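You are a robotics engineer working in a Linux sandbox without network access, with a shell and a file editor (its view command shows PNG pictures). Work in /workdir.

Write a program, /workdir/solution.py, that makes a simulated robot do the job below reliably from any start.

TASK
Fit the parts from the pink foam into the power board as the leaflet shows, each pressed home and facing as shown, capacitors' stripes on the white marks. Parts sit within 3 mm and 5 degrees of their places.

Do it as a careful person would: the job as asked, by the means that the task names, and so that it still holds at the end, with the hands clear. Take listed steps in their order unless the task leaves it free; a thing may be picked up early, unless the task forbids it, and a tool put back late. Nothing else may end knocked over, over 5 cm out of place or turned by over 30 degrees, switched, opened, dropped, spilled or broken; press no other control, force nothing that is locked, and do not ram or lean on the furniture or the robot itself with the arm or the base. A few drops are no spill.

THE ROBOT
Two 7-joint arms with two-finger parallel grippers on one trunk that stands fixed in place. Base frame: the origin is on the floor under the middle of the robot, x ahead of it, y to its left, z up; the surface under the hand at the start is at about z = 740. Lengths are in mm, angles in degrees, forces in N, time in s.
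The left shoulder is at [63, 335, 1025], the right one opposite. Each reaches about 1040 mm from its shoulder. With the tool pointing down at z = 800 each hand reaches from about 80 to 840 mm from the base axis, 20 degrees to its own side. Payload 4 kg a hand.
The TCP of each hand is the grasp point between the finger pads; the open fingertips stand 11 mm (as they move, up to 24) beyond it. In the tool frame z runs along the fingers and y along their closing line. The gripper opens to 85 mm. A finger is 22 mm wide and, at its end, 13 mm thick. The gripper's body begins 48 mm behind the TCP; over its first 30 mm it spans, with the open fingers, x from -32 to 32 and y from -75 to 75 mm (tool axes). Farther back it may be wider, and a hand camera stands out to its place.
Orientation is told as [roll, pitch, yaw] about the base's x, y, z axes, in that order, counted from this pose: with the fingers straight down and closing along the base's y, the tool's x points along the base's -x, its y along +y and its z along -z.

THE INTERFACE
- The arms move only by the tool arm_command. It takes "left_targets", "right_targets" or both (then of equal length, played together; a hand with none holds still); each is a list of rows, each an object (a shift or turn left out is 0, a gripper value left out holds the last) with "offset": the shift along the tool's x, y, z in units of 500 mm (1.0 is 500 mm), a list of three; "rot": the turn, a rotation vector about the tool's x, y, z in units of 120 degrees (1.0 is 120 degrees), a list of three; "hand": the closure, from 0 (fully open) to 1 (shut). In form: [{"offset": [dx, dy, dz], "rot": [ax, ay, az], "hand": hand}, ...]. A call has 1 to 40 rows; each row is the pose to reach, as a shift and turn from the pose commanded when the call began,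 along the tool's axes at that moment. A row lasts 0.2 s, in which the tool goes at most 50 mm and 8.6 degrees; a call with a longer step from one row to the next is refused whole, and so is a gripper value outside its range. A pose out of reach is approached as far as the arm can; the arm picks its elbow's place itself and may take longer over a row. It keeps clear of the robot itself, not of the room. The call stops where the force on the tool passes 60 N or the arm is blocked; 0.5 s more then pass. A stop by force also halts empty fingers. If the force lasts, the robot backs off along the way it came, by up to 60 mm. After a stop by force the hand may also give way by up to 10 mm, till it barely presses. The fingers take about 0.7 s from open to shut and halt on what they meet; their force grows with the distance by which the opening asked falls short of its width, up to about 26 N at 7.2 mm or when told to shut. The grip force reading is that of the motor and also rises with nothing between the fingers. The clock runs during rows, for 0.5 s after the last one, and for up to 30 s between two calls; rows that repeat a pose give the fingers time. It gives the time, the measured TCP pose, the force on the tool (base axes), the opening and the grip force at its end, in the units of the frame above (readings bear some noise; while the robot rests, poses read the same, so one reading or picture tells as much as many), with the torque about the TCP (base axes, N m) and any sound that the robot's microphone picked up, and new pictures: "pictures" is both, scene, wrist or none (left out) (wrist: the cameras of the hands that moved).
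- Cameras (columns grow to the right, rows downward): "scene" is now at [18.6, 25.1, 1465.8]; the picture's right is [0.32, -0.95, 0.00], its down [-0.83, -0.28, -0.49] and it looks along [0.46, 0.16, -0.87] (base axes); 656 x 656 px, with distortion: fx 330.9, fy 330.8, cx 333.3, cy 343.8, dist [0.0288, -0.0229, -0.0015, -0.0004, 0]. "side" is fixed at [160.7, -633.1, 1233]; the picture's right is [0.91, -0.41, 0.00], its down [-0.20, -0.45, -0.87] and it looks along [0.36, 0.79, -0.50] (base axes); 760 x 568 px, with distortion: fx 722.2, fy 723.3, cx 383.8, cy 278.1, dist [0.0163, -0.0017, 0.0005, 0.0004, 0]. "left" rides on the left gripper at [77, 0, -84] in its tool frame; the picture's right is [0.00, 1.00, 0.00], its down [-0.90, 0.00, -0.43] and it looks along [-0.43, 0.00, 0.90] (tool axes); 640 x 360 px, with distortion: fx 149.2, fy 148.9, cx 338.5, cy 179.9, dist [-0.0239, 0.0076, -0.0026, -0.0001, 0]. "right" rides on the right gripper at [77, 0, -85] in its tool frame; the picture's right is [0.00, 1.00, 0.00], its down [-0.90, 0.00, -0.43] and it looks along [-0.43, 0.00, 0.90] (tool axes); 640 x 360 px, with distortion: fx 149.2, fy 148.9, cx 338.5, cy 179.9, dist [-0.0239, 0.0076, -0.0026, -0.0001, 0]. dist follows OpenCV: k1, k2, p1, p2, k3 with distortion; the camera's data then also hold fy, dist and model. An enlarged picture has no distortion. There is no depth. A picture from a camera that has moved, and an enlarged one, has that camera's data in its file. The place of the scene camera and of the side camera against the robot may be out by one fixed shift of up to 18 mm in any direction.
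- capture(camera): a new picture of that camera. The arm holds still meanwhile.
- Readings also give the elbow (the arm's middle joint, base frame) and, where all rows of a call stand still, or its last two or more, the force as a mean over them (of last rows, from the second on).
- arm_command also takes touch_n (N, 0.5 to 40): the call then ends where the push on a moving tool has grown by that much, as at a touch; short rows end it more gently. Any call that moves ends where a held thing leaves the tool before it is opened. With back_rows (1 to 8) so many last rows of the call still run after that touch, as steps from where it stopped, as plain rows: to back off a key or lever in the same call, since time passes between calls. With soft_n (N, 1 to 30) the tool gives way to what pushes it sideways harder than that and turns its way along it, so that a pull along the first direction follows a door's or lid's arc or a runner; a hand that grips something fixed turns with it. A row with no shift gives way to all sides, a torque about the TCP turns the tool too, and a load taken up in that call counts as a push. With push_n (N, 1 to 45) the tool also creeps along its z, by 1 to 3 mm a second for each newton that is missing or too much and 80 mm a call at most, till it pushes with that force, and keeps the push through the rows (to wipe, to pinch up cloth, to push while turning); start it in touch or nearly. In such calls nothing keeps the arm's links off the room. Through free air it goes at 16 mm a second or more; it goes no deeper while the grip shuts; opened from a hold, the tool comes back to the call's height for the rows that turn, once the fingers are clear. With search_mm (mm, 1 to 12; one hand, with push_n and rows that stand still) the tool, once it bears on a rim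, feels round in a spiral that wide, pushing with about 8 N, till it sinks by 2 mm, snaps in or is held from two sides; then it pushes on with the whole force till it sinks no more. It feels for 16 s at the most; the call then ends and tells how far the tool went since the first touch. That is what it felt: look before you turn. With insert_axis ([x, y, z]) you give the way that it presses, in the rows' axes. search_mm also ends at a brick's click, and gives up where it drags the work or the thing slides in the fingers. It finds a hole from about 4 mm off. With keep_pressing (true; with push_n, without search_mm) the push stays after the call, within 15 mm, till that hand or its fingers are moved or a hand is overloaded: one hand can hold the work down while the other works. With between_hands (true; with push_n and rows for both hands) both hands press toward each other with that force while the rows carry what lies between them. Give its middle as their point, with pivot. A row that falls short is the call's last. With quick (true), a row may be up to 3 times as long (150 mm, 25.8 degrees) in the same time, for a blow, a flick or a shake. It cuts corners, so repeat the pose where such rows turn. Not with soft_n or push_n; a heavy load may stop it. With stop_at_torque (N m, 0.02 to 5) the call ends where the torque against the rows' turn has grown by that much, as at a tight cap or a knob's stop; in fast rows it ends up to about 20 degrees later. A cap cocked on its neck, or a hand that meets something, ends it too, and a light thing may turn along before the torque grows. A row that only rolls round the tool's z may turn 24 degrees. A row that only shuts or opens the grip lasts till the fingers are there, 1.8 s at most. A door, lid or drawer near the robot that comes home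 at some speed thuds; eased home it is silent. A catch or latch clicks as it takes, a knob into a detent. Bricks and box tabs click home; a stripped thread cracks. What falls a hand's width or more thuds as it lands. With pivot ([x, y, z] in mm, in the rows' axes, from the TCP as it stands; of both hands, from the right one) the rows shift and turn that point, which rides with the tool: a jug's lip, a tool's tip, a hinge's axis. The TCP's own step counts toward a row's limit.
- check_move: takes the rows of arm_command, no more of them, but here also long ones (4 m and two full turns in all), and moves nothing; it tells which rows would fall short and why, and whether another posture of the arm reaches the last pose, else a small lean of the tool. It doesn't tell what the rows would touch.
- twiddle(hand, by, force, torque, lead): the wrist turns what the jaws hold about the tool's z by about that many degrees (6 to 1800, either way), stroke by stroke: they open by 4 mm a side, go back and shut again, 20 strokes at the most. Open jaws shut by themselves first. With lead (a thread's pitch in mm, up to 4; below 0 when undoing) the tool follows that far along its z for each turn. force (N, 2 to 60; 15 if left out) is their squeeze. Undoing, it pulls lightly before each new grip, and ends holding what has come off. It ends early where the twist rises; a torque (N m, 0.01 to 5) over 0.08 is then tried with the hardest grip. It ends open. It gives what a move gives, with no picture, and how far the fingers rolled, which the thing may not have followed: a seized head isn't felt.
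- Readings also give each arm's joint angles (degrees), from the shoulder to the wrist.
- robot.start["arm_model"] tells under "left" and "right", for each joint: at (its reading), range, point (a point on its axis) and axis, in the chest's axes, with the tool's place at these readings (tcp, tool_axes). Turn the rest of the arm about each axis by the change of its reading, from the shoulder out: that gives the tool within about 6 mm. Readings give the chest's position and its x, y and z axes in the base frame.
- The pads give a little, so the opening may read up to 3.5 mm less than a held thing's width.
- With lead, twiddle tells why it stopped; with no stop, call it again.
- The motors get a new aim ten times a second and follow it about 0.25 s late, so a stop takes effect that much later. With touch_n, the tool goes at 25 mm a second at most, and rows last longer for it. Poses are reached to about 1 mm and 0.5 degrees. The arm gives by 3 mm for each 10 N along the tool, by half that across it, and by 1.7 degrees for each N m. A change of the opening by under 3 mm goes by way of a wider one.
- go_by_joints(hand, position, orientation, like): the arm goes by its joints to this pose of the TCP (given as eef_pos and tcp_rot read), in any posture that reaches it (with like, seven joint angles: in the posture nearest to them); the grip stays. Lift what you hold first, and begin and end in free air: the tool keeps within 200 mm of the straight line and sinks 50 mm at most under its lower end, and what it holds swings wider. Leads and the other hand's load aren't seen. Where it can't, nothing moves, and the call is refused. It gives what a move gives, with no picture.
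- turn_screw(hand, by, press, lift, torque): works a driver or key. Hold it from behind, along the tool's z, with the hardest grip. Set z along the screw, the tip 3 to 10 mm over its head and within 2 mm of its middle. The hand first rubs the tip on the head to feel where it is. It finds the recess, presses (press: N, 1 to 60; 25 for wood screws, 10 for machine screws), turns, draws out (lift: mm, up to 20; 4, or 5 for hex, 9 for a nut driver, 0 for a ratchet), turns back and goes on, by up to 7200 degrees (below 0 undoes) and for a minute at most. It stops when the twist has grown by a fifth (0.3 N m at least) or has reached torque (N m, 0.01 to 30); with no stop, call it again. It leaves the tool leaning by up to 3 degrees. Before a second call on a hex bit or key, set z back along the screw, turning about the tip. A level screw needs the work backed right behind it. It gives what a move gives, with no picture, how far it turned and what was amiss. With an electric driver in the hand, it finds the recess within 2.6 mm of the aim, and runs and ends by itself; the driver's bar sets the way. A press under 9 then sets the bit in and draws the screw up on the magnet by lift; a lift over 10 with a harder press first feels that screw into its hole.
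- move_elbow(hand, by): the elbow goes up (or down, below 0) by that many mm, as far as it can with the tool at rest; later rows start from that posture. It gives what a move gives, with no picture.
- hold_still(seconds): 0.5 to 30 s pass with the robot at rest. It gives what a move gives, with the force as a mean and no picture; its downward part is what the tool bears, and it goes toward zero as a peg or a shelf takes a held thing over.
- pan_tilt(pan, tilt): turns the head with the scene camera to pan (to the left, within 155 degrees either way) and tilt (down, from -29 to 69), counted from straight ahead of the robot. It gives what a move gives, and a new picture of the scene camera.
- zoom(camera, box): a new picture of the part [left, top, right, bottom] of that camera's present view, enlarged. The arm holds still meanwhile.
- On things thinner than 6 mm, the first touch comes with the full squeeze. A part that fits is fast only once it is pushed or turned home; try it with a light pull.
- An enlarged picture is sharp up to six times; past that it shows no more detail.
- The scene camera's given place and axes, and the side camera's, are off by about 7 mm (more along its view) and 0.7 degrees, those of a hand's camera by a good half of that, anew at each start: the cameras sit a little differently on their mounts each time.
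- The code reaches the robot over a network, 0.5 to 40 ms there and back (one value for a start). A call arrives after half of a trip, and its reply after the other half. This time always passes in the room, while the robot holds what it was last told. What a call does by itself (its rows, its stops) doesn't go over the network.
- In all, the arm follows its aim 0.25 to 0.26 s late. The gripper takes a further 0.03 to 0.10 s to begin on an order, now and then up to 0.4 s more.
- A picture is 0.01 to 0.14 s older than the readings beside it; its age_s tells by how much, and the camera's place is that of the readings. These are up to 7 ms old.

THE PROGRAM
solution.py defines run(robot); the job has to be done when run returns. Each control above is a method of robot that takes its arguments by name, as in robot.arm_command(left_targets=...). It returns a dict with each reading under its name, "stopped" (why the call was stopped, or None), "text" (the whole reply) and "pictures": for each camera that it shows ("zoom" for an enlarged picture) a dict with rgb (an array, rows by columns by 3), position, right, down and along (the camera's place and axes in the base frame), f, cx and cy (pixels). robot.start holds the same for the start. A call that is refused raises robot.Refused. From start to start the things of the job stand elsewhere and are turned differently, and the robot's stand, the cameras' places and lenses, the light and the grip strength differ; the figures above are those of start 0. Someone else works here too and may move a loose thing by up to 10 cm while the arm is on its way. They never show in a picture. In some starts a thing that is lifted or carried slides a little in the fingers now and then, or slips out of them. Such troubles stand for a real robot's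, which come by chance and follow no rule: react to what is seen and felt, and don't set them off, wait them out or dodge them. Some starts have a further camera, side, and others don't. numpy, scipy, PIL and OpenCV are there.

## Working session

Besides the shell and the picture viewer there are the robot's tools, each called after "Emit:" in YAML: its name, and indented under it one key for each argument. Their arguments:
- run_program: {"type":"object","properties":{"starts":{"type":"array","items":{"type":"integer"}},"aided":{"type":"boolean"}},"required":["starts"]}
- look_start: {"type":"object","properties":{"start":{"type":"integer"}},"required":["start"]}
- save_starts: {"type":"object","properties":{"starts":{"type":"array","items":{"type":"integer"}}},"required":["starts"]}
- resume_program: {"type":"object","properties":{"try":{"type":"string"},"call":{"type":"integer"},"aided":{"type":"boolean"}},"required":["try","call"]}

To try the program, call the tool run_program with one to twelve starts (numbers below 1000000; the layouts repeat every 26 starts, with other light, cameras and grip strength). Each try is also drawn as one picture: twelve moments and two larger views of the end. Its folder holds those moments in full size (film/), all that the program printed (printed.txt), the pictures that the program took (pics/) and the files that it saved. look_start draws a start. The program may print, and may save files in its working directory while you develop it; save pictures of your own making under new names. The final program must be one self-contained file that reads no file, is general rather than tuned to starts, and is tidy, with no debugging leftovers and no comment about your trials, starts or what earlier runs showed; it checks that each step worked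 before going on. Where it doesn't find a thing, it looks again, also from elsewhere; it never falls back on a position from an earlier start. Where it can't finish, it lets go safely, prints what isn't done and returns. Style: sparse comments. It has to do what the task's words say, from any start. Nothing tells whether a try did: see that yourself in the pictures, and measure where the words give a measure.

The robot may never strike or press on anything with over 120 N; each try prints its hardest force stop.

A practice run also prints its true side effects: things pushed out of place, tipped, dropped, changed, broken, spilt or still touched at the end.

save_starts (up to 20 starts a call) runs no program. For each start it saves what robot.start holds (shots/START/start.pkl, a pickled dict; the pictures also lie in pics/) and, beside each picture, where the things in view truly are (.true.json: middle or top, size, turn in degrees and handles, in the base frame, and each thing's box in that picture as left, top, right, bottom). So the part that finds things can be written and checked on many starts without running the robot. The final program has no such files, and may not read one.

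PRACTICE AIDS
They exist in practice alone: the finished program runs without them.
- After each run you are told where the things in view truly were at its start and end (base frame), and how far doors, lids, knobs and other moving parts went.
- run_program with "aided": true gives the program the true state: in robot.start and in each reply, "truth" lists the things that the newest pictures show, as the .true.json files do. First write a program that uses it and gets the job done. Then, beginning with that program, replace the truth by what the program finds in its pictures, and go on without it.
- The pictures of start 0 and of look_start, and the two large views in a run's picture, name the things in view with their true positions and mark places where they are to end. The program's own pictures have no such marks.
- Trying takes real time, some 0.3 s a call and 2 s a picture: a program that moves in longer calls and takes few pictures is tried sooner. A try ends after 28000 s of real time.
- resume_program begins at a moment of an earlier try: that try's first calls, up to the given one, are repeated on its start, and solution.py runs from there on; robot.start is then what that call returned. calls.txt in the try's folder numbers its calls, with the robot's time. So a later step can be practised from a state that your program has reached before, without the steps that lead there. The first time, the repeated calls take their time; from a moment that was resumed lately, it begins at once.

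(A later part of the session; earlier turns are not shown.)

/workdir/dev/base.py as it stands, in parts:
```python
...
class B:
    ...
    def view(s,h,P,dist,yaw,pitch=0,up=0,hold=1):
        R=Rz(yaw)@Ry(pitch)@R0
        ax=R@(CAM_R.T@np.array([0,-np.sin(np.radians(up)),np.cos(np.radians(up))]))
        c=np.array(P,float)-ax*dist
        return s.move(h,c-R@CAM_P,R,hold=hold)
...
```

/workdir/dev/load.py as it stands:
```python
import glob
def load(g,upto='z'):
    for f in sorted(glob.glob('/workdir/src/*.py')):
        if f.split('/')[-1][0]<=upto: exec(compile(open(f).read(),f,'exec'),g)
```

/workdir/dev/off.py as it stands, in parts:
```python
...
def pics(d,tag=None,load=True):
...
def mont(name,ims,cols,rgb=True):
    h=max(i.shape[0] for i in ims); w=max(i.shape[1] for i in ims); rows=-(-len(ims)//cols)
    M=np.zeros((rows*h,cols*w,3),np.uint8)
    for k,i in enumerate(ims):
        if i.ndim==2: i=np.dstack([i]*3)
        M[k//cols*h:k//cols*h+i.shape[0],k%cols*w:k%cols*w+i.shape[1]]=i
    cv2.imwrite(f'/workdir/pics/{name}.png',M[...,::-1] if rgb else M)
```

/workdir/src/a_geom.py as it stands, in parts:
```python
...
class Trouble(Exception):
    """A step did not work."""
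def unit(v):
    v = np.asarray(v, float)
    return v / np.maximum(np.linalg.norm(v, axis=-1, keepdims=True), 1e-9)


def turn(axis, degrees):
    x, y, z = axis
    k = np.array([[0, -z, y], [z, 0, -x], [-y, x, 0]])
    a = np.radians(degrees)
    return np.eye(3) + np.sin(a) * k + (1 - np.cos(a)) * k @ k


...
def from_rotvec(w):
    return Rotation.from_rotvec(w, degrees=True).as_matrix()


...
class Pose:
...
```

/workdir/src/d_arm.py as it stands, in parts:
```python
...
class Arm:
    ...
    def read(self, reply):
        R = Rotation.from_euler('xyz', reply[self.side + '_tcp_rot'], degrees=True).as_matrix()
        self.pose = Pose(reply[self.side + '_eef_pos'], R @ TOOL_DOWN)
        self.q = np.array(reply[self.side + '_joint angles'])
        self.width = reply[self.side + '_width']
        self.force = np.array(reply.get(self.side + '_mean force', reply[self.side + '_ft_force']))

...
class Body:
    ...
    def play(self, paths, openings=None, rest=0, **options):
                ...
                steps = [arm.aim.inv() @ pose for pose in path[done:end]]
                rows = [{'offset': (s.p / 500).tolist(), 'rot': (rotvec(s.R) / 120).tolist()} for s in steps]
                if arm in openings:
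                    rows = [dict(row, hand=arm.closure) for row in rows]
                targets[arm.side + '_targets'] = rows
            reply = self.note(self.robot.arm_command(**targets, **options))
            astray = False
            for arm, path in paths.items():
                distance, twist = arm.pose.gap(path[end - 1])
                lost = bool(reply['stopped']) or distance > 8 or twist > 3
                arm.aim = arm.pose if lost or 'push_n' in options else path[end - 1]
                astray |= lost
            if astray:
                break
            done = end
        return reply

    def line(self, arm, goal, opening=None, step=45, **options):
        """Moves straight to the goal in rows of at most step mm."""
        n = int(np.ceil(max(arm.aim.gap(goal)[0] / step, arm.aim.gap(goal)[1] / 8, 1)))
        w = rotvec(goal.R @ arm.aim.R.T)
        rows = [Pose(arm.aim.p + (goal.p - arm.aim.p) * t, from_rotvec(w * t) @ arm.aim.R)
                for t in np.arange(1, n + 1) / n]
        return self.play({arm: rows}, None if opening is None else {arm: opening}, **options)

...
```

View /workdir/pics/a.png

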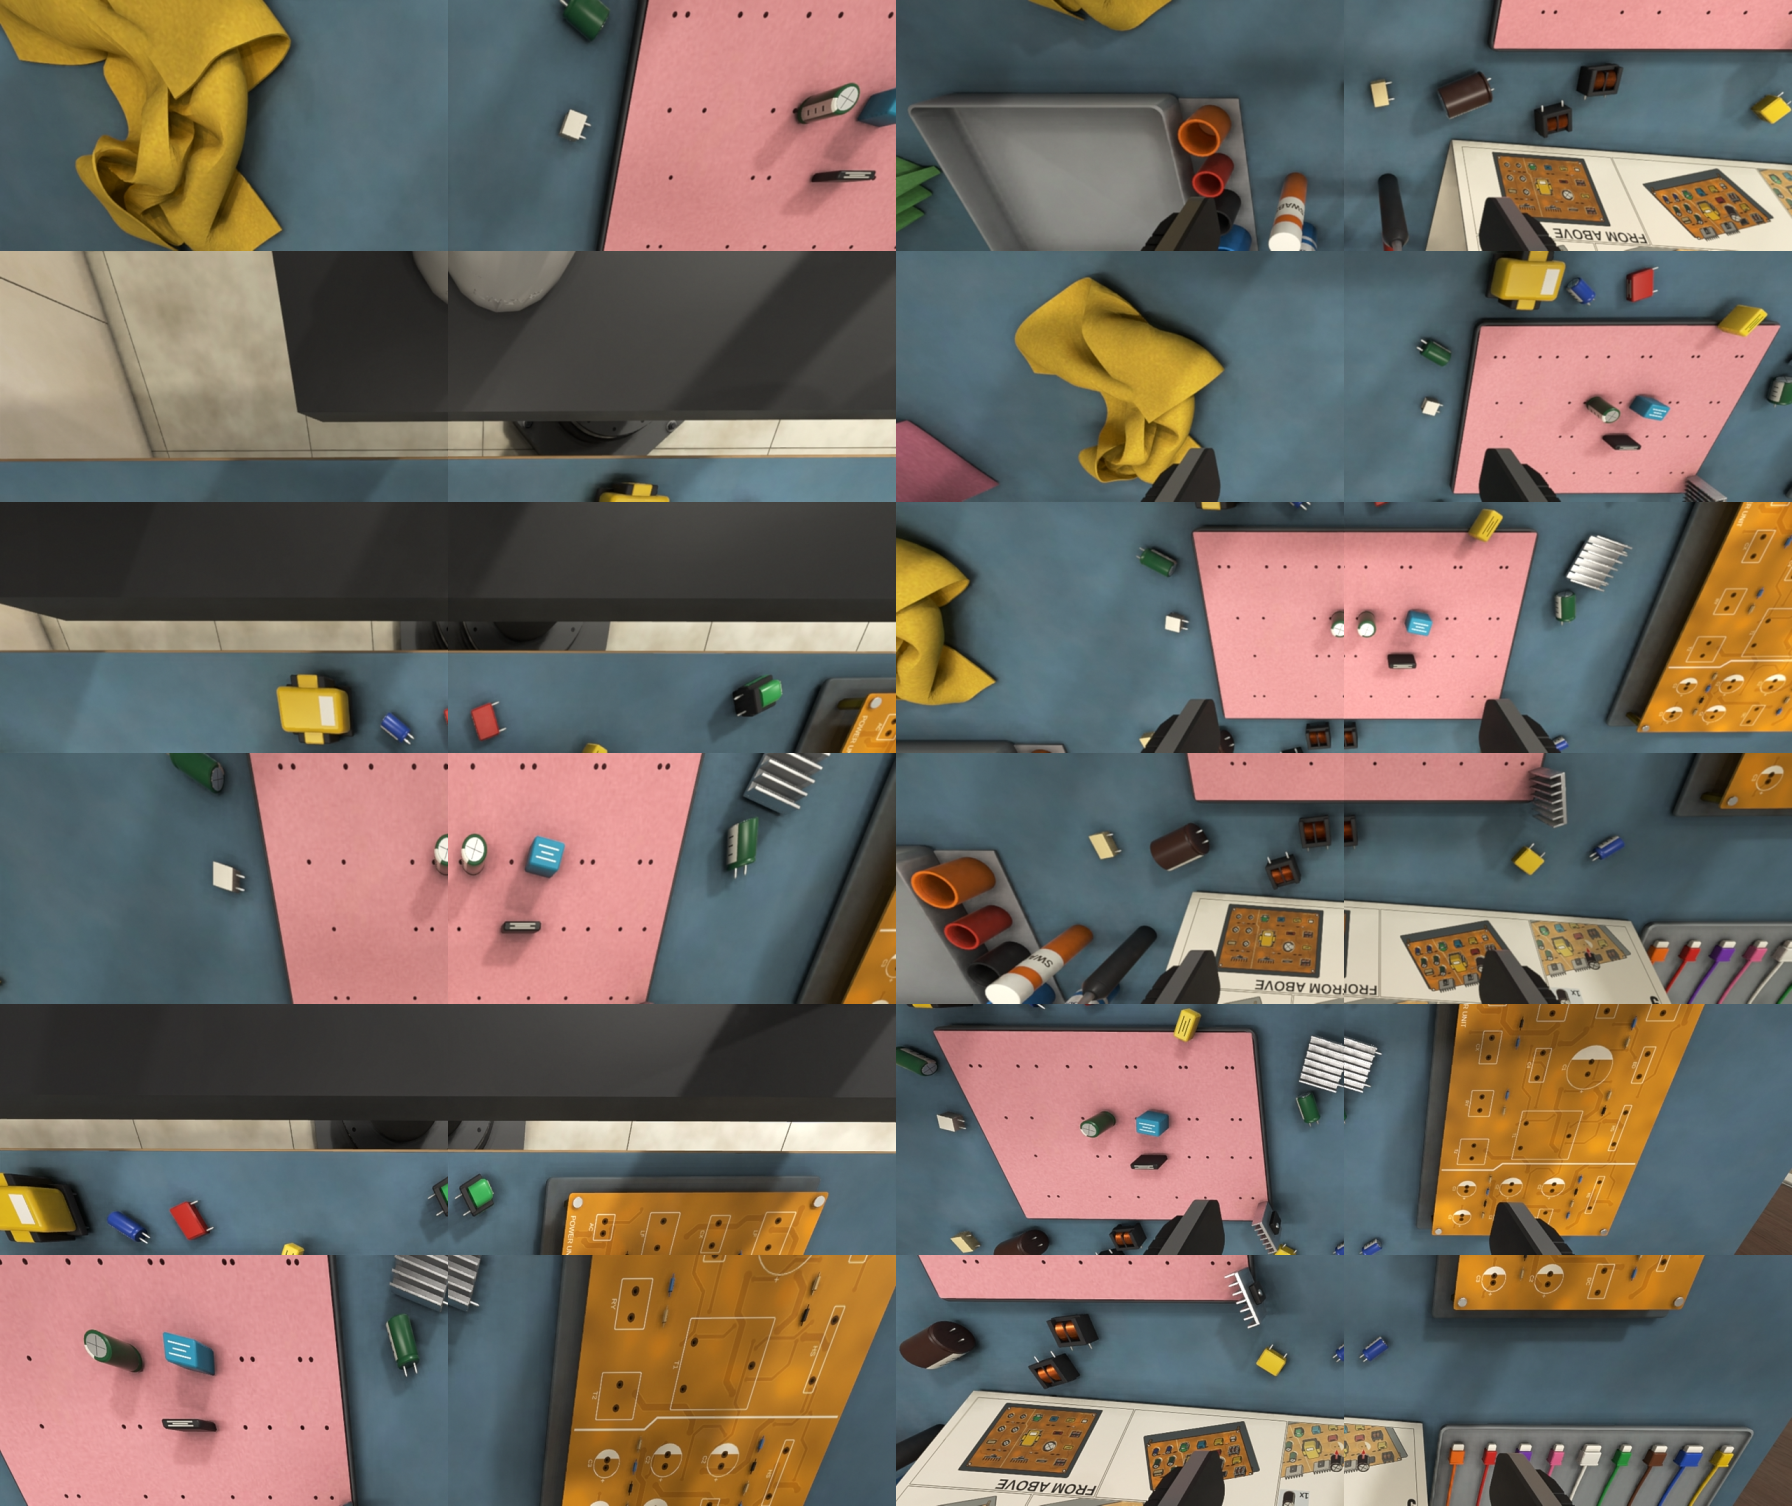

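```bash
cd /workdir && cat > src/b_view.py <<'E'


# ---------------------------------------------------------------- pictures

class Lens:
    """What is learnt about a camera: how it really sits on its mount, and its colour cast."""

    def __init__(self):
        self.fix, self.gain, self.cast = Pose(), 1.0, np.ones(3)


class View:
    def __init__(self, picture, lens, hands=()):
        self.rgb, self.lens, self.hands = picture['rgb'], lens, hands
        axes = Rotation.from_matrix(np.array([picture['right'], picture['down'], picture['along']]).T)
        self.told = Pose(picture['position'], axes.as_matrix())
        self.f, self.centre = picture['f'], np.array([picture['cx'], picture['cy']])
        self.size = np.array(self.rgb.shape[1::-1])

    @property
    def pose(self):
        return self.told @ self.lens.fix

    @property
    def matrix(self):
        f, back = self.f * self.lens.gain, self.pose.inv()
        return np.array([[f, 0, self.centre[0]], [0, f, self.centre[1]], [0, 0, 1]]) @ np.c_[back.R, back.p]

    def project(self, points):
        M = self.matrix
        q = np.asarray(points, float) @ M[:, :3].T + M[:, 3]
        return q[..., :2] / np.maximum(q[..., 2:], 1e-3)

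    def shows(self, points, margin=0):
        uv = self.project(points)
        return ((uv >= margin) & (uv <= self.size - 1 - margin)).all(-1)

    def rays(self, uv):
        xy = (np.asarray(uv, float) - self.centre) / (self.f * self.lens.gain)
        return np.concatenate([xy, np.ones_like(xy[..., :1])], -1) @ self.pose.R.T

    def on_level(self, uv, z):
        rays, eye = self.rays(uv), self.pose.p
        return eye + rays * (z - eye[2]) / np.minimum(rays[..., 2:], -1e-3)

    def scale(self, point):
        """Pixels per mm at a point."""
        return self.f / max(self.pose.inv()(point)[2], 1)

    def flatten(self, image, grid, z):
        """An image of this view as it lies on a level, with 0 where nothing is seen."""
        to_grid = np.array([[grid.step, 0, grid.low[0]], [0, grid.step, grid.low[1]], [0, 0, z], [0, 0, 1]])
        H = self.matrix @ to_grid
        flat = cv2.warpPerspective(image, H, grid.shape[::-1], flags=cv2.INTER_LINEAR | cv2.WARP_INVERSE_MAP)
        flat[H[2, 0] * np.arange(grid.shape[1]) + H[2, 1] * np.arange(grid.shape[0])[:, None] + H[2, 2] <= 0] = 0
        return flat


class Grid:
    """Cells on the table: columns run along x, rows along y."""

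    def __init__(self, centre, reach, step):
        self.low, self.step = np.asarray(centre[:2]) - reach, step
        self.shape = tuple(int(n) for n in (np.ones(2) * reach * 2 / step + 1)[::-1])

    def points(self, z=0.0):
        rows, columns = np.indices(self.shape)
        return np.dstack([self.at(rows, columns), np.broadcast_to(z, self.shape)])

    def at(self, rows, columns):
        return self.low + self.step * np.stack([columns, rows], -1)

    def cells(self, points):
        index = np.rint((np.asarray(points)[..., :2] - self.low) / self.step).astype(int)
        return np.clip(index[..., 1], 0, self.shape[0] - 1), np.clip(index[..., 0], 0, self.shape[1] - 1)


def hue_mask(rgb, low, high, saturation, value=40):
    h, s, v = cv2.split(cv2.cvtColor(rgb, cv2.COLOR_RGB2HSV))
    return ((h.astype(int) * 2 - low) % 360 <= (high - low) % 360) & (s >= saturation) & (v >= value)


def pinkish(rgb):
    return hue_mask(rgb, 335, 14, 30, 110) & ~hue_mask(rgb, 335, 14, 150)


def orange(rgb):
    return hue_mask(rgb, 22, 44, 140, 70)


def find_dots(view, centre, ground):
    """Pixels of the small dark holes in a level face of the given colour."""
    grid = Grid(centre, 160, 0.4)
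    red = view.flatten(view.rgb[..., 0].astype(np.float32), grid, centre[2])
    plain = view.flatten(ground(view.rgb).astype(np.float32), grid, centre[2])
    blur = lambda image, mm: cv2.GaussianBlur(image, (0, 0), mm / grid.step)
    dark = 1 - blur(red, 0.8) / (blur(red, 2.5) + 1)
    ring = np.hypot(*np.mgrid[-10:11, -10:11]) * grid.step
    ring = ((ring > 2.8) & (ring < 4)).astype(np.float32)
    ringed = cv2.filter2D(plain, -1, ring / ring.sum()) > 0.6
    rows, columns = np.nonzero((dark == cv2.dilate(dark, np.ones((7, 7)))) & (dark > 0.2) & ringed)
    found = []
    for r, c in zip(rows, columns):
        patch = dark[r - 1:r + 2, c - 1:c + 2]
        if patch.shape != (3, 3):
            continue
        slope = np.array([patch[1, 2] - patch[1, 0], patch[2, 1] - patch[0, 1]]) / 2
        cross = (patch[2, 2] + patch[0, 0] - patch[0, 2] - patch[2, 0]) / 4
        bend = np.array([[patch[1] @ [1, -2, 1], cross], [cross, patch[:, 1] @ [1, -2, 1]]])
        if np.linalg.det(bend) > 0.19 * np.trace(bend) ** 2:
            found.append([*(grid.at(r, c) - np.linalg.solve(bend, slope) * grid.step), centre[2]])
    found = np.reshape(found, (-1, 3))
    return view.project(found[view.shows(found, 8)])


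def best_shift(moving, fixed, reach, tolerance):
    """The shift that lays most of the moving points on fixed ones, and how many."""
    shifts = (fixed[None] - moving[:, None]).reshape(-1, 2)
    shifts = shifts[np.linalg.norm(shifts, axis=1) < reach]
    if not len(shifts):
        return np.zeros(2), 0
    near = np.linalg.norm(shifts[None] - shifts[:, None], axis=2) / tolerance
    best = np.clip(1 - near ** 2, 0, 1).sum(1).argmax()
    return shifts[near[best] < 1].mean(0), int((near[best] < 1).sum())


def calibrate(views, centre, ground):
    """Finds the mount of a camera from the holes of one face, seen from all sides. Gives the face's height."""
    lens, dots = views[0].lens, [find_dots(view, centre, ground) for view in views]

    def spots(x):
        lens.fix, lens.gain = Pose(x[:3], from_rotvec(x[3:6])), 1 + x[6] / 100
        return [view.on_level(uv, centre[2] + x[7])[:, :2] for view, uv in zip(views, dots)]

    def misses(x, groups):
        points = np.vstack(spots(x))
        counts = np.bincount(groups)
        means = np.c_[np.bincount(groups, points[:, 0]), np.bincount(groups, points[:, 1])] / counts[:, None]
        return (points - means[groups])[counts[groups] > 1].ravel()

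    x, usual = np.zeros(8), np.array([4, 4, 4, 0.5, 0.5, 0.5, 0.5, 15])
    for reach, tolerance in ((20, 2.4), (5, 1.5), (1, 0.8)):
        known, groups = np.zeros((0, 2)), []
        for points in spots(x):
            for point in points + best_shift(points, known, reach, tolerance)[0]:
                gaps = np.linalg.norm(known - point, axis=1)
                if len(gaps) and gaps.min() < tolerance:
                    groups.append(gaps.argmin())
                else:
                    groups.append(len(known))
                    known = np.vstack([known, point])
        groups = np.array(groups, int)
        if len(groups) - len(known) < 30:
            spots(np.zeros(8))
            raise Trouble('too few holes were seen to calibrate a camera')
        x = least_squares(lambda x: np.r_[misses(x, groups), 0.15 * x / usual], x, loss='cauchy',
                          f_scale=tolerance / 4).x
    left = misses(x, groups)
    lens.report = (x, len(groups), len(known), np.median(np.abs(left)), left.std())
    return centre[2] + x[7]
E
cat > dev/data.py <<'E'
import sys; sys.path.insert(0,'/workdir/dev')
from off import *
import load, time
load.load(globals())
def truth(d):
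    T=pickle.load(open(f'/workdir/runs/{d}/start.pkl','rb'))['truth']
    return T['things'] if isinstance(T,dict) else T
def views(d,tag,lenses):
    out=[]
    for p in pics(d,tag):
        v=View(p,lenses[p['cam']]); v.rec=p['rec']; v.cam=p['cam']; out.append(v)
    return out
S12=[1,2,9,10,13,15,16,19,20,21,22,24]
E
cat > dev/t_cal.py <<'E'
from data import *
for s in S12:
    d=f'012_start{s}'; L={'left':Lens(),'right':Lens()}; T=truth(d)
    F=np.array([t for t in T if 'rect' in t['name']][0]['centre'])*[1,1,0]+[-15,-20,753]
    O=np.array([t for t in T if 'board' in t['name']][0]['centre'])*[1,1,0]+[0,0,769]
    for c,C,g in(('right',F,pinkish),('left',O,orange)):
        V=views(d,'cal'+c,L); t=time.time()
        try: z=calibrate(V,C,g); r=L[c].report; print(s,c,len(V),'z %.2f'%z,r[0][:7],r[1:3],'%.3f %.3f'%r[3:],'%.1fs'%(time.time()-t))
        except Trouble as e: print(s,c,len(V),e)
E
cd dev && python t_cal.py; grep -h cannot ../runs/012*/log.txt
```

```text
1 right 5 z 752.70 [ 0.56 -0.8  -5.65 -0.08 -0.3   0.09  0.27] (151, 44) 0.074 0.116 0.6s
1 left 6 z 769.73 [ 1.2  -1.7  -7.73  0.1  -0.1  -0.53  0.22] (170, 37) 0.094 0.216 0.5s
2 right 6 z 753.33 [ 0.16 -0.16 -6.15  0.14  0.05 -0.55  0.46] (164, 33) 0.068 0.099 0.5s
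2 left 5 z 769.60 [ 0.89 -0.83 -4.93 -0.05 -0.15  0.14  0.22] (153, 41) 0.073 0.113 0.4s
9 right 6 z 753.25 [ 1.24 -0.33  4.16 -0.3   0.26  0.4   0.55] (163, 37) 0.069 0.108 0.5s
9 left 6 z 769.47 [ 3.1   4.33 -3.05 -0.26 -0.12 -0.17  0.11] (181, 40) 0.094 0.177 0.5s
10 right 5 z 753.00 [-1.39 -0.56  0.87 -0.46 -0.06  0.07  0.55] (119, 36) 0.048 0.077 0.4s
10 left 4 z 770.17 [-3.58 -0.03  6.48 -0.29 -0.44 -0.31  0.26] (109, 36) 0.040 0.072 0.4s
13 right 6 z 753.13 [-2.88  3.7   1.22 -0.38  0.1  -0.04  0.29] (147, 34) 0.047 0.080 0.5s
13 left 5 z 769.72 [ 0.49  3.57  3.03  0.06 -0.1   0.06  0.24] (136, 37) 0.081 0.106 0.4s
15 right 6 z 753.40 [ 1.86  0.94 -4.07 -0.18  0.06  0.23  0.58] (172, 35) 0.071 0.109 0.5s
15 left 6 z 769.96 [-0.71 -0.28 -6.53 -0.15  0.4  -0.59  0.07] (180, 38) 0.064 0.118 0.5s
16 right 6 z 752.93 [ 0.46  3.22 -3.14 -0.06  0.08 -0.3   0.04] (169, 37) 0.062 0.104 0.5s
16 left 6 z 769.64 [ 0.02  0.95  1.    0.26 -0.39  0.19  0.19] (183, 38) 0.089 0.121 0.6s
19 right 6 z 752.97 [-0.4  -2.94 -5.08  0.16 -0.05 -0.45  0.75] (186, 37) 0.089 0.162 0.5s
19 left 6 z 770.82 [ 2.94 -1.95 -6.25 -0.06 -0.    0.13  0.46] (179, 39) 0.162 0.314 0.5s
20 right 5 z 753.35 [-1.3  -1.6  -6.45 -0.31  0.23  0.11  0.65] (146, 38) 0.044 0.069 0.5s
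20 left 5 z 769.99 [-2.03  0.08 -9.08  0.51 -0.4   0.15  0.19] (151, 36) 0.078 0.104 0.5s
21 right 5 z 752.83 [ 0.27  1.08 -7.62  0.   -0.21 -0.27  0.61] (132, 34) 0.052 0.097 0.5s
21 left 5 z 769.72 [-5.43 -0.77  5.53  0.7  -0.06  0.1  -0.  ] (135, 39) 0.093 0.146 0.4s
22 right 6 z 753.58 [-2.94  2.14 -0.47  0.02 -0.75  0.48  0.46] (155, 35) 0.076 0.126 0.5s
22 left 6 z 770.24 [-2.11  0.2   1.7  -0.04  0.48  0.09  0.17] (184, 41) 0.073 0.143 0.6s
24 right 5 z 752.86 [ 3.83  1.93 -5.6   0.13  0.06  0.61  0.21] (132, 35) 0.066 0.099 0.5s
24 left 6 z 770.41 [-1.35 -1.07 -2.4  -0.28  0.14 -0.23  0.16] (194, 40) 0.071 0.106 0.5s
cannot [ 378. -165.  973.] -180 20
cannot [ 328. -115.  973.] -180 20
cannot [258. 244. 969.] 0 -25
cannot [288. 244. 999.] 180 20
cannot [360. 337. 999.] 180 20
cannot [399. 258. 999.] 180 20
cannot [ 379. -165.  973.] -180 20
cannot [354. 175. 999.] 180 20
cannot [ 328. -115.  973.] -180 20
cannot [380. 300. 999.] 180 20
cannot [ 378. -215.  973.] -180 20
```

```bash
cd /workdir/dev && cat >> data.py <<'E'
def setup(s,run='012'):
    d=f'{run}_start{s}'; T=truth(d)
    F=np.array([t for t in T if 'rect' in t['name']][0]['centre'])*[1,1,0]+[-15,-20,753]
    O=np.array([t for t in T if 'board' in t['name']][0]['centre'])*[1,1,0]+[0,0,769]
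    L={'left':Lens(),'right':Lens()}
    try: X_=pickle.load(open(f'/tmp/lens{run}_{s}.pkl','rb'))
    except Exception:
        X_={}
        for c,C,g in(('right',F,pinkish),('left',O,orange)):
            z=calibrate(views(d,'cal'+c,L),C,g); X_[c]=(L[c].fix.p,L[c].fix.R,L[c].gain,z)
        pickle.dump(X_,open(f'/tmp/lens{run}_{s}.pkl','wb'))
    for c in L: L[c].fix=Pose(*X_[c][:2]); L[c].gain=X_[c][2]
    F[2]=X_['right'][3]; O[2]=X_['left'][3]
    return d,T,L,F,O
E
cat > t2.py <<'E'
from data import *
allp=[]
for s in S12:
    d,T,L,F,O=setup(s); b=[t for t in T if 'board' in t['name']][0]
    pts=np.vstack([v.on_level(find_dots(v,O,orange),O[2]) for v in views(d,'calleft',L)])
    P=((pts-O)@turn(Z,b['yaw']))[:,:2]
    if allp:
        ref=allp[0]
        for it in range(8):
            dd,j=cKDTree(ref).query(P); k=dd<(3 if it<4 else 0.8)
            a,bb=P[k]-P[k].mean(0),ref[j[k]]-ref[j[k]].mean(0)
            th=np.arctan2((a[:,0]*bb[:,1]-a[:,1]*bb[:,0]).sum(),(a*bb).sum()); R=turn(Z,np.degrees(th))[:2,:2]
            P=(P-P[k].mean(0))@R.T+ref[j[k]].mean(0)
    allp.append(P)
P=np.vstack(allp)@turn(Z,0.37)[:2,:2]+[0.5,0.55]
from scipy.cluster.hierarchy import fclusterdata
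c=fclusterdata(P,0.8,'distance'); H=np.array([[*P[c==k].mean(0),(c==k).sum(),*P[c==k].std(0)] for k in set(c) if (c==k).sum()>6])
H=H[np.lexsort((H[:,0],np.round(H[:,1]/20)))]; print(len(H)); print('; '.join('%.2f %.2f n%d'%tuple(h[:3]) for h in H), H[:,3:].mean(0))
ims=[]
for s in (10,1):
    d,T,L,F,O=setup(s); g=Grid(F+[20,60,0],[250,400],0.55); acc=0;w=0
    V=views(d,'survey',L)
    best=np.zeros(g.shape); im=np.zeros(g.shape+(3,),np.uint8); G=g.points(748)
    for v in V:
        ok=v.flatten(np.ones(v.rgb.shape[:2],np.float32),g,748)>0.99; q=ok*(-unit(G-v.pose.p)[...,2]); k=q>best; best[k]=q[k]; im[k]=v.flatten(v.rgb,g,748)[k]
    for x in range(200,800,100):
        c=int((x-g.low[0])/g.step); cv2.line(im,(c,0),(c,30),(255,255,0)); cv2.putText(im,str(x),(c,45),0,.5,(255,255,0))
    for y in range(-500,400,100):
        r=int((y-g.low[1])/g.step); cv2.line(im,(0,r),(30,r),(255,255,0)); cv2.putText(im,str(y),(35,r),0,.5,(255,255,0))
    ims.append(im); print(g.low,g.step)
mont('a',ims,2)
E
python t2.py
```

```text
38
-107.44 -62.50 n39; -99.33 -62.46 n40; -71.60 -62.24 n54; -56.60 -62.19 n56; -24.05 -62.09 n62; -12.04 -62.05 n63; 21.52 -61.93 n62; 34.54 -61.90 n60; 70.64 -61.79 n56; 104.72 -61.67 n36; -66.75 -42.15 n10; 68.58 -41.85 n8; -107.36 -20.30 n48; -89.24 -20.25 n58; -60.20 -20.12 n64; -40.19 -20.06 n64; -0.16 -19.94 n65; 23.86 -19.86 n64; 69.67 -19.70 n61; 105.73 -19.57 n44; -105.99 19.77 n54; -90.90 19.83 n60; -53.35 19.92 n55; -43.31 19.96 n66; 11.72 20.15 n66; 69.53 20.32 n60; 95.78 20.36 n51; 111.85 20.44 n45; -81.30 42.26 n15; 96.79 42.63 n9; -107.80 61.97 n36; -89.49 61.87 n54; -59.45 61.93 n62; -41.45 61.99 n63; -10.44 62.03 n52; 19.59 62.17 n53; 59.57 62.29 n51; 89.75 62.38 n36 [0.52 0.35]
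[ 148. -455.] 0.55
[ 198. -505.] 0.55
```

View /workdir/pics/a.png

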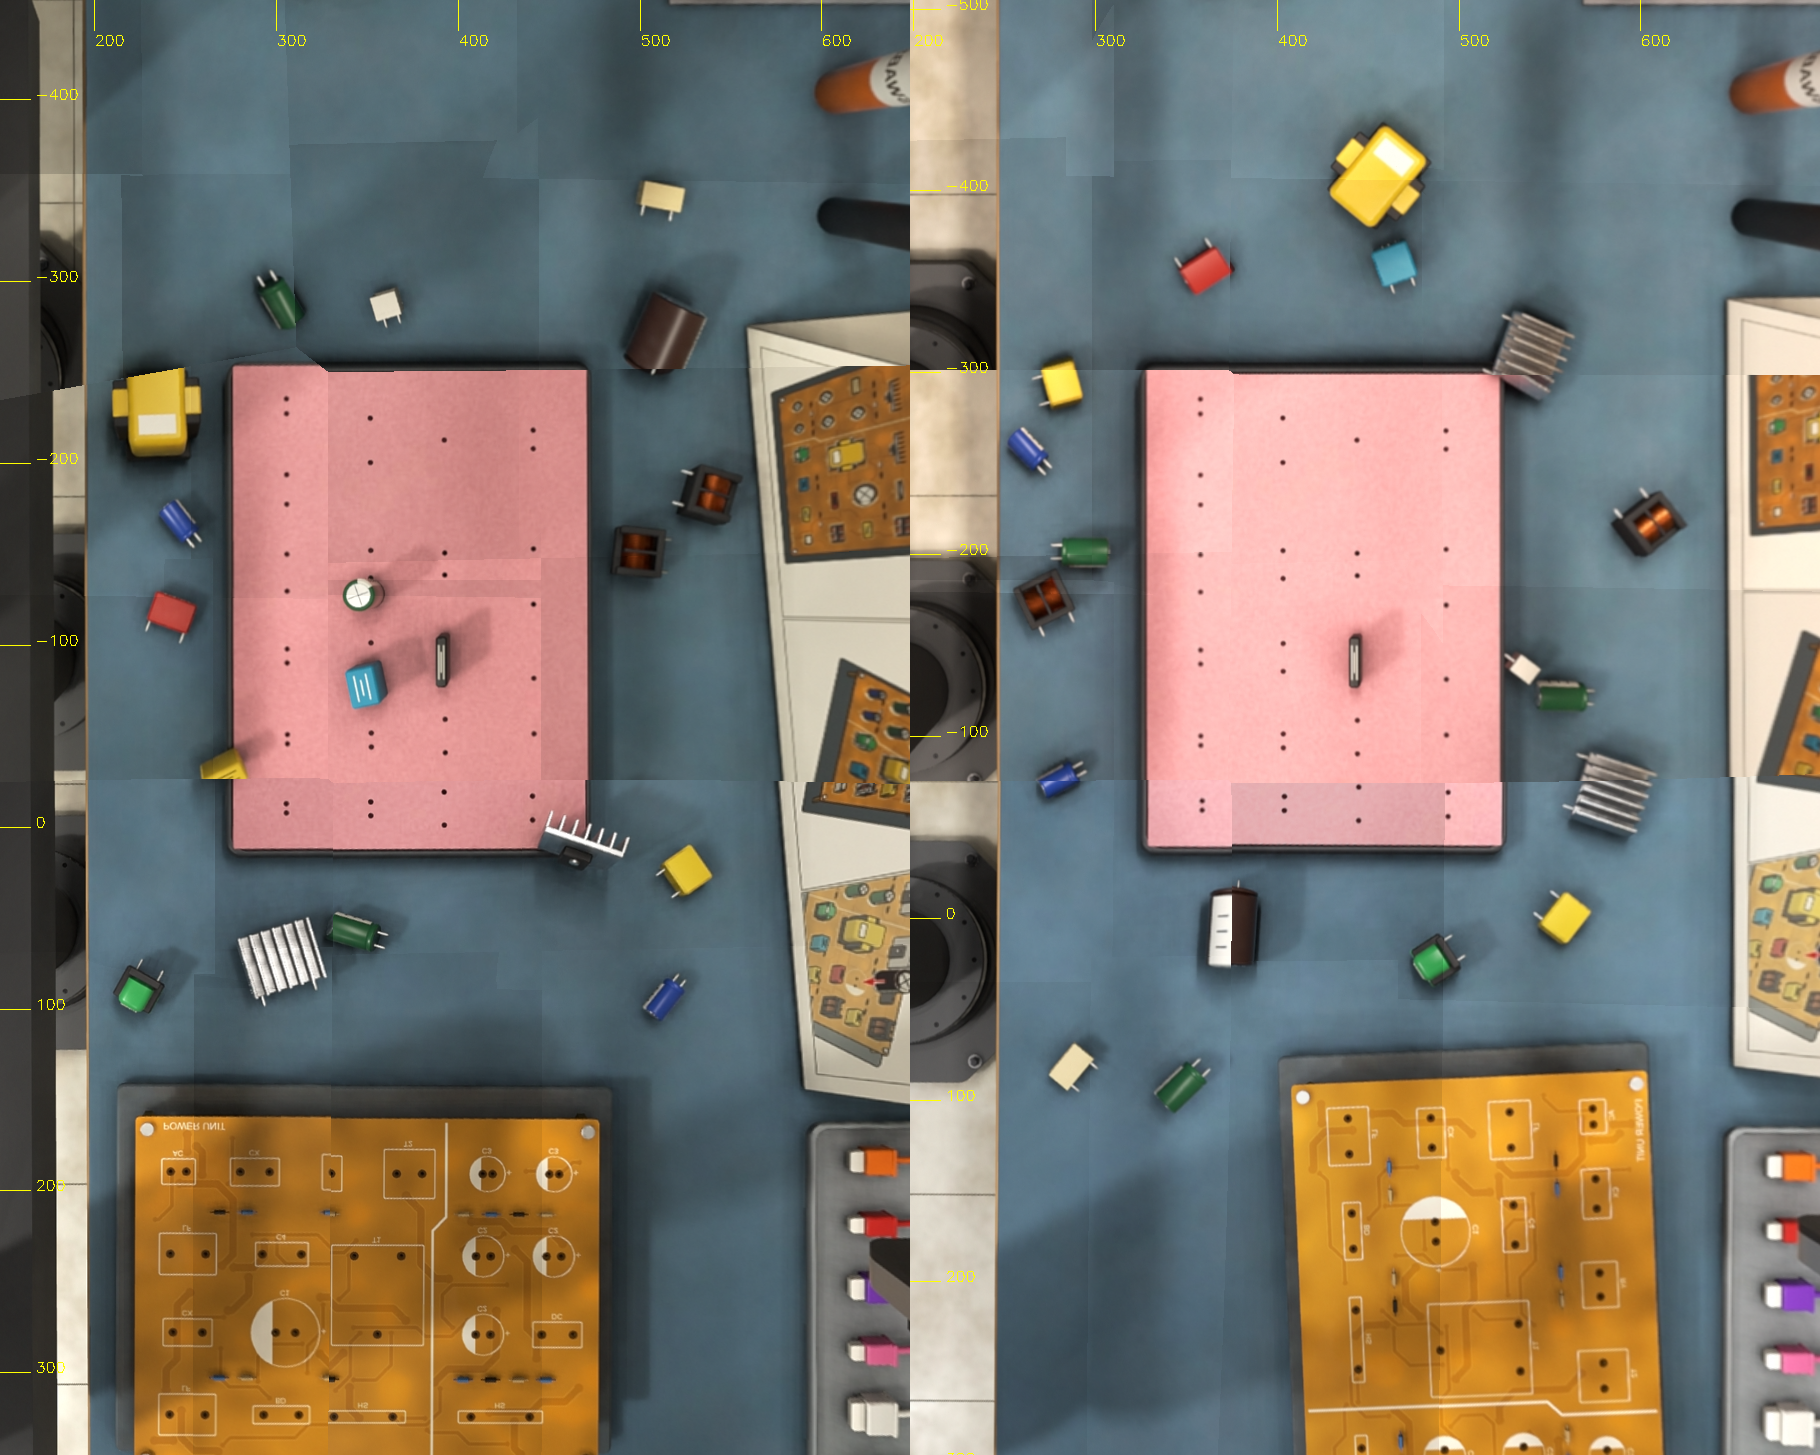

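```bash
cd /workdir/dev && python - <<'E'
s=open('../src/b_view.py').read()
s=s.replace('''def find_dots(''','''def printed_board(rgb):
    return orange(rgb) | (rgb.min(-1) > 0.7 * rgb.max(-1)) & (rgb[..., 0] > 110)


def find_dots(''')
open('../src/b_view.py','w').write(s)
E
sed -i "s/('left',O,orange)/('left',O,printed_board)/" data.py t_cal.py; rm /tmp/lens*; cat > t2.py <<'E'
from data import *
SL=[(-103,-62,8),(-64,-62,15),(-18,-62,12),(28,-62,13),(68,-62,5),(102,-62,5),(-98,-20,18),(-50,-20,20),(12,-20,24),(66,-20,7.5),(102,-20,7.5),(-98,20,15),(-48,20,10),(66,20,7.5),(104,20,16),(-98,62,18),(-50,62,18),(5,62,30),(75,62,30)]
TH=np.array([(x+k*p/2,y) for x,y,p in SL for k in(-1,1)]+[(12,20)])
res=[]
for s in S12:
    d,T,L,F,O=setup(s); b=[t for t in T if 'board' in t['name']][0]
    pts=np.vstack([v.on_level(find_dots(v,O,printed_board),O[2]) for v in views(d,'calleft',L)])
    P=((pts-O)@turn(Z,b['yaw']))[:,:2]; ref=TH
    for it in range(8):
        dd,j=cKDTree(ref).query(P); k=dd<(2.4 if it<4 else 0.8)
        a,bb=P[k]-P[k].mean(0),ref[j[k]]-ref[j[k]].mean(0)
        th=np.arctan2((a[:,0]*bb[:,1]-a[:,1]*bb[:,0]).sum(),(a*bb).sum()); R=turn(Z,np.degrees(th))[:2,:2]
        P=(P-P[k].mean(0))@R.T+ref[j[k]].mean(0)
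    dd,j=cKDTree(ref).query(P)
    r=np.array([np.median(P[(j==i)&(dd<2.4)],0)-TH[i] if ((j==i)&(dd<2.4)).any() else [np.nan]*2 for i in range(len(TH))]); res.append(r)
    print(s,len(P),(dd>2.4).sum(),np.nanstd(r,0),O[2].round(2),'scale',np.nansum(r*TH)/np.sum(TH**2)*100)
res=np.array(res)
print('; '.join('%.0f %.0f: %.2f %.2f (%.2f)'%(*TH[i],*np.nanmean(res[:,i],0),np.nanstd(res[:,i],0).max()) for i in range(len(TH))))
E
python t2.py
```

```text
1 206 7 [0.81 0.53] 769.73 scale 1.091996247962316
2 181 12 [0.26 0.2 ] 769.6 scale 0.3612994267175244
9 203 5 [0.53 0.32] 769.44 scale 0.7089792137677298
10 127 4 [0.74 0.47] 770.17 scale -1.0036132655414576
13 157 3 [0.14 0.16] 769.72 scale -0.2136958272950201
15 204 5 [0.5  0.29] 769.97 scale 0.650000440856016
16 207 9 [0.48 0.31] 769.7 scale 0.6536893378735528
19 211 12 [1.14 0.73] 770.83 scale -1.4901604199168372
20 171 2 [0.2 0.1] 769.96 scale 0.24894013949093052
21 160 7 [0.21 0.15] 769.75 scale 0.21673117988566296
22 213 12 [0.44 0.28] 770.22 scale -0.60179940784077
24 219 9 [0.15 0.07] 770.39 scale 0.16738513054571644
-107 -62: -0.13 -0.10 (0.87); -99 -62: -0.04 -0.10 (0.79); -72 -62: 0.01 -0.07 (0.61); -56 -62: 0.01 -0.08 (0.51); -24 -62: 0.04 -0.06 (0.31); -12 -62: 0.03 -0.05 (0.30); 22 -62: 0.05 -0.03 (0.32); 34 -62: 0.05 -0.05 (0.32); 66 -62: 0.00 -0.04 (0.43); 70 -62: 0.14 -0.04 (0.48); 100 -62: 0.10 -0.04 (0.70); 104 -62: 0.26 -0.09 (0.74); -107 -20: -0.09 -0.04 (0.88); -89 -20: 0.03 -0.06 (0.71); -60 -20: 0.03 -0.01 (0.52); -40 -20: 0.05 -0.02 (0.38); 0 -20: 0.04 -0.01 (0.14); 24 -20: 0.05 -0.02 (0.14); 62 -20: 0.01 -0.03 (0.42); 70 -20: 0.09 -0.02 (0.48); 98 -20: 0.05 -0.03 (0.71); 106 -20: 0.18 -0.02 (0.77); -106 20: -0.07 -0.01 (0.85); -90 20: 0.03 0.00 (0.74); -53 20: -0.01 -0.02 (0.47); -43 20: 0.05 -0.00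 (0.39); 62 20: -0.01 -0.01 (0.44); 70 20: 0.06 -0.01 (0.48); 96 20: 0.08 -0.03 (0.67); 112 20: 0.20 -0.02 (0.81); -107 62: -0.13 0.04 (0.74); -89 62: 0.02 0.00 (0.72); -59 62: 0.04 -0.02 (0.67); -41 62: 0.02 -0.04 (0.66); -10 62: 0.01 -0.06 (0.64); 20 62: 0.01 -0.02 (0.65); 60 62: -0.00 -0.02 (0.61); 90 62: 0.08 -0.05 (0.69); 12 20: 0.04 -0.01 (0.34)
```

```bash
cd /workdir/dev && sed -i "s/z=calibrate(views(d,'cal'+c,L),C,g); X_/z=calibrate(views(d,'cal'+c,L)+[v for v in views(d,'survey',L) if v.cam==c],C,g); print(c,z,L[c].report); X_/" data.py && rm /tmp/lens*; python t2.py | cut -c1-200 | head -40
```

```text
right 752.837206227685 (array([ 0.32, -1.1 , -4.21, -0.04, -0.24,  0.02, -0.05, -0.16]), 292, 45, np.float64(0.08301756015201534), np.float64(0.1599474030545689))
left 769.9684341274003 (array([ 1.09, -2.11, -6.65,  0.17, -0.12, -0.45,  0.59,  0.97]), 270, 47, np.float64(0.09980069793380153), np.float64(0.27805542546533973))
1 204 5 [0.18 0.12] 769.97 scale 0.1973616440872893
right 753.1794014301806 (array([-0.12,  0.74, -6.86,  0.19,  0.06, -0.42, -0.  ,  0.18]), 281, 33, np.float64(0.06932109148675636), np.float64(0.11860766934596789))
left 769.6704238270303 (array([ 0.95, -1.46, -4.88, -0.14, -0.13,  0.06,  0.44,  0.67]), 262, 48, np.float64(0.08126135031315584), np.float64(0.11854854403215168))
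2 180 11 [0.08 0.07] 769.67 scale 0.0629639143997926
right 753.2348295552613 (array([ 1.17, -0.6 ,  4.46, -0.38,  0.35,  0.25,  0.28,  0.23]), 316, 39, np.float64(0.07608706801886456), np.float64(0.13705064339361342))
left 769.7071379870227 (array([ 3.33,  3.31, -2.3 , -0.38, -0.21, -0.14,  0.27,  0.71]), 288, 48, np.float64(0.09697096338385336), np.float64(0.1624533074402138))
9 202 4 [0.06 0.07] 769.71 scale 0.018637460948888192
right 752.9741238885363 (array([-1.52, -0.67,  1.64, -0.47,  0.04, -0.09,  0.14, -0.03]), 246, 36, np.float64(0.08202380943008336), np.float64(0.1517295692907408))
left 769.8238769084742 (array([-3.14,  0.59,  5.91, -0.31, -0.46, -0.53, -0.26,  0.82]), 190, 43, np.float64(0.04938749611042681), np.float64(0.09874802879292328))
10 127 4 [0.11 0.05] 769.82 scale -0.09539222915605873
right 753.2667220210942 (array([-2.74,  3.67,  2.91, -0.35,  0.08, -0.13, -0.39,  0.27]), 255, 34, np.float64(0.09904620697004418), np.float64(0.15621312338881518))
left 769.615758135517 (array([ 0.45,  4.48,  2.51,  0.25, -0.07, -0.01,  0.43,  0.62]), 237, 47, np.float64(0.09661038438161995), np.float64(0.14793121851344013))
13 157 4 [0.15 0.07] 769.62 scale 0.145517293015758
right 753.4071385489254 (array([ 2.34,  1.01, -3.  , -0.15, -0.11,  0.34,  0.08,  0.41]), 306, 35, np.float64(0.08161712195202364), np.float64(0.13696737079712906))
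left 770.1684174039199 (array([ 0.05, -1.38, -6.29, -0.29,  0.21, -0.62,  0.54,  1.17]), 272, 43, np.float64(0.08865885050164479), np.float64(0.13810650514430575))
15 204 5 [0.11 0.06] 770.17 scale -0.07171241295234478
right 753.1614862011345 (array([ 0.58,  2.77, -2.28, -0.06,  0.07, -0.35,  0.08,  0.16]), 316, 38, np.float64(0.08641214638191741), np.float64(0.13404507161889684))
left 769.9240314480081 (array([ 0.35, -0.02,  1.98,  0.17, -0.5 ,  0.26,  0.37,  0.92]), 279, 48, np.float64(0.07638040483361408), np.float64(0.1269279500155738))
16 204 6 [0.06 0.04] 769.92 scale -0.02566823805099665
right 752.9866814114416 (array([-0.68, -2.28, -3.29,  0.31, -0.07, -0.19, -0.23, -0.01]), 326, 37, np.float64(0.10496825561717049), np.float64(0.19241185162974783))
left 770.3010896303126 (array([ 3.57, -0.85, -9.23, -0.1 , -0.1 ,  0.05,  0.41,  1.3 ]), 289, 48, np.float64(0.1391016160044103), np.float64(0.29654190274429015))
19 211 6 [0.09 0.05] 770.3 scale 0.0017203888398247655
right 753.1887277442914 (array([-1.55, -0.51, -7.46, -0.28,  0.51, -0.35,  0.03,  0.19]), 286, 39, np.float64(0.08096021090339889), np.float64(0.15343367931726068))
left 770.0076172643004 (array([-2.15, -0.2 , -8.39,  0.49, -0.25, -0.12,  0.09,  1.01]), 255, 43, np.float64(0.06977809474561525), np.float64(0.11577098892609027))
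20 172 2 [0.05 0.07] 770.01 scale -0.011187081157352632
right 752.83257777866 (array([ 0.71,  1.21, -7.02,  0.  , -0.32, -0.25,  0.18, -0.17]), 257, 34, np.float64(0.06798016870254742), np.float64(0.12382710266689569))
left 769.7283127108141 (array([-5.05, -2.38,  5.4 ,  0.36, -0.12,  0.05,  0.15,  0.73]), 227, 50, np.float64(0.0908365505100619), np.float64(0.1544028548951048))
21 161 8 [0.06 0.13] 769.73 scale -0.02922029797593632
right 753.1809553976096 (array([-3.2 ,  2.72, -1.78,  0.01, -0.59,  0.21,  0.33,  0.18]), 264, 35, np.float64(0.08823289864643691), np.float64(0.1355938889471112))
left 769.9113047973325 (array([-1.83,  0.42,  0.42, -0.09,  0.46, -0.08,  0.3 ,  0.91]), 298, 50, np.float64(0.08840822242470381), np.float64(0.16315327081290468))
22 215 14 [0.06 0.03] 769.91 scale -0.03669110953243974
right 753.0902484229595 (array([ 3.88,  1.73, -4.15,  0.22,  0.05,  0.58,  0.11,  0.09]), 258, 39, np.float64(0.06888974001427073), np.float64(0.11140725703928328))
left 770.3869785749597 (array([-1.29, -1.65, -2.58, -0.41,  0.05, -0.05,  0.26,  1.39]), 292, 48, np.float64(0.08404576195555968), np.float64(0.11608524979202038))
24 216 6 [0.08 0.04] 770.39 scale 0.03568726236295541
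-107 -62: -0.07 -0.09 (0.09); -99 -62: -0.00 -0.07 (0.09); -72 -62: 0.04 -0.03 (0.09); -56 -62: 0.02 -0.03 (0.08); -24 -62: 0.01 -0.01 (0.08); -12 -62: 0.02 -0.01 (0.07); 22 -62: 0.02 0.02 (0.07); 34 
```

```bash
cd /workdir/dev && cat > t3.py <<'E'
from data import *
src=open('../src/b_view.py').read()
out={}
for name,u in(('free',0.5),('fixed',0.01)):
    exec(src.replace('0.5, 0.5, 0.5, 0.5, 15','0.5, 0.5, 0.5, %g, 15'%u),globals())
    R=[]
    for s in S12:
        d,T,L,F,O=setup(s); L={'left':Lens(),'right':Lens()}; SV=views(d,'survey',L); z=[];tcp=[]
        for c,C,g in(('right',F,pinkish),('left',O,printed_board)):
            z.append(calibrate(views(d,'cal'+c,L)+[v for v in SV if v.cam==c],C,g)); z.append(L[c].report[3])
            tcp.append(L[c].fix([0,33,110])-[0,33,110]+(1/L[c].gain-1)*np.array([0,33,0]))
        F[2]=z[0]
        P={c:np.vstack([v.on_level(find_dots(v,F,pinkish),F[2]) for v in SV if v.cam==c]) for c in L}
        dd,j=cKDTree(P['right']).query(P['left']); e=np.median((P['left']-P['right'][j])[dd<2.5],0)
        R.append([*z,*e[:2],*np.ravel(tcp)])
    R=np.array(R); out[name]=R; print(name,R.mean(0)[:6],R.std(0)[:6]); 
print((out['free']-out['fixed'])[:,6:].mean(0),(out['free']-out['fixed'])[:,6:].std(0))
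E
python t3.py
```

```text
free [753.11   0.08 769.94   0.09   0.33  -0.19] [0.17 0.01 0.24 0.02 0.44 0.33]
fixed [753.12   0.08 769.97   0.09   0.28  -0.34] [0.17 0.01 0.24 0.02 0.43 0.36]
[-0.01 -0.04 -0.09 -0.04 -0.15 -0.52] [0.04 0.11 0.4  0.03 0.13 0.45]
```

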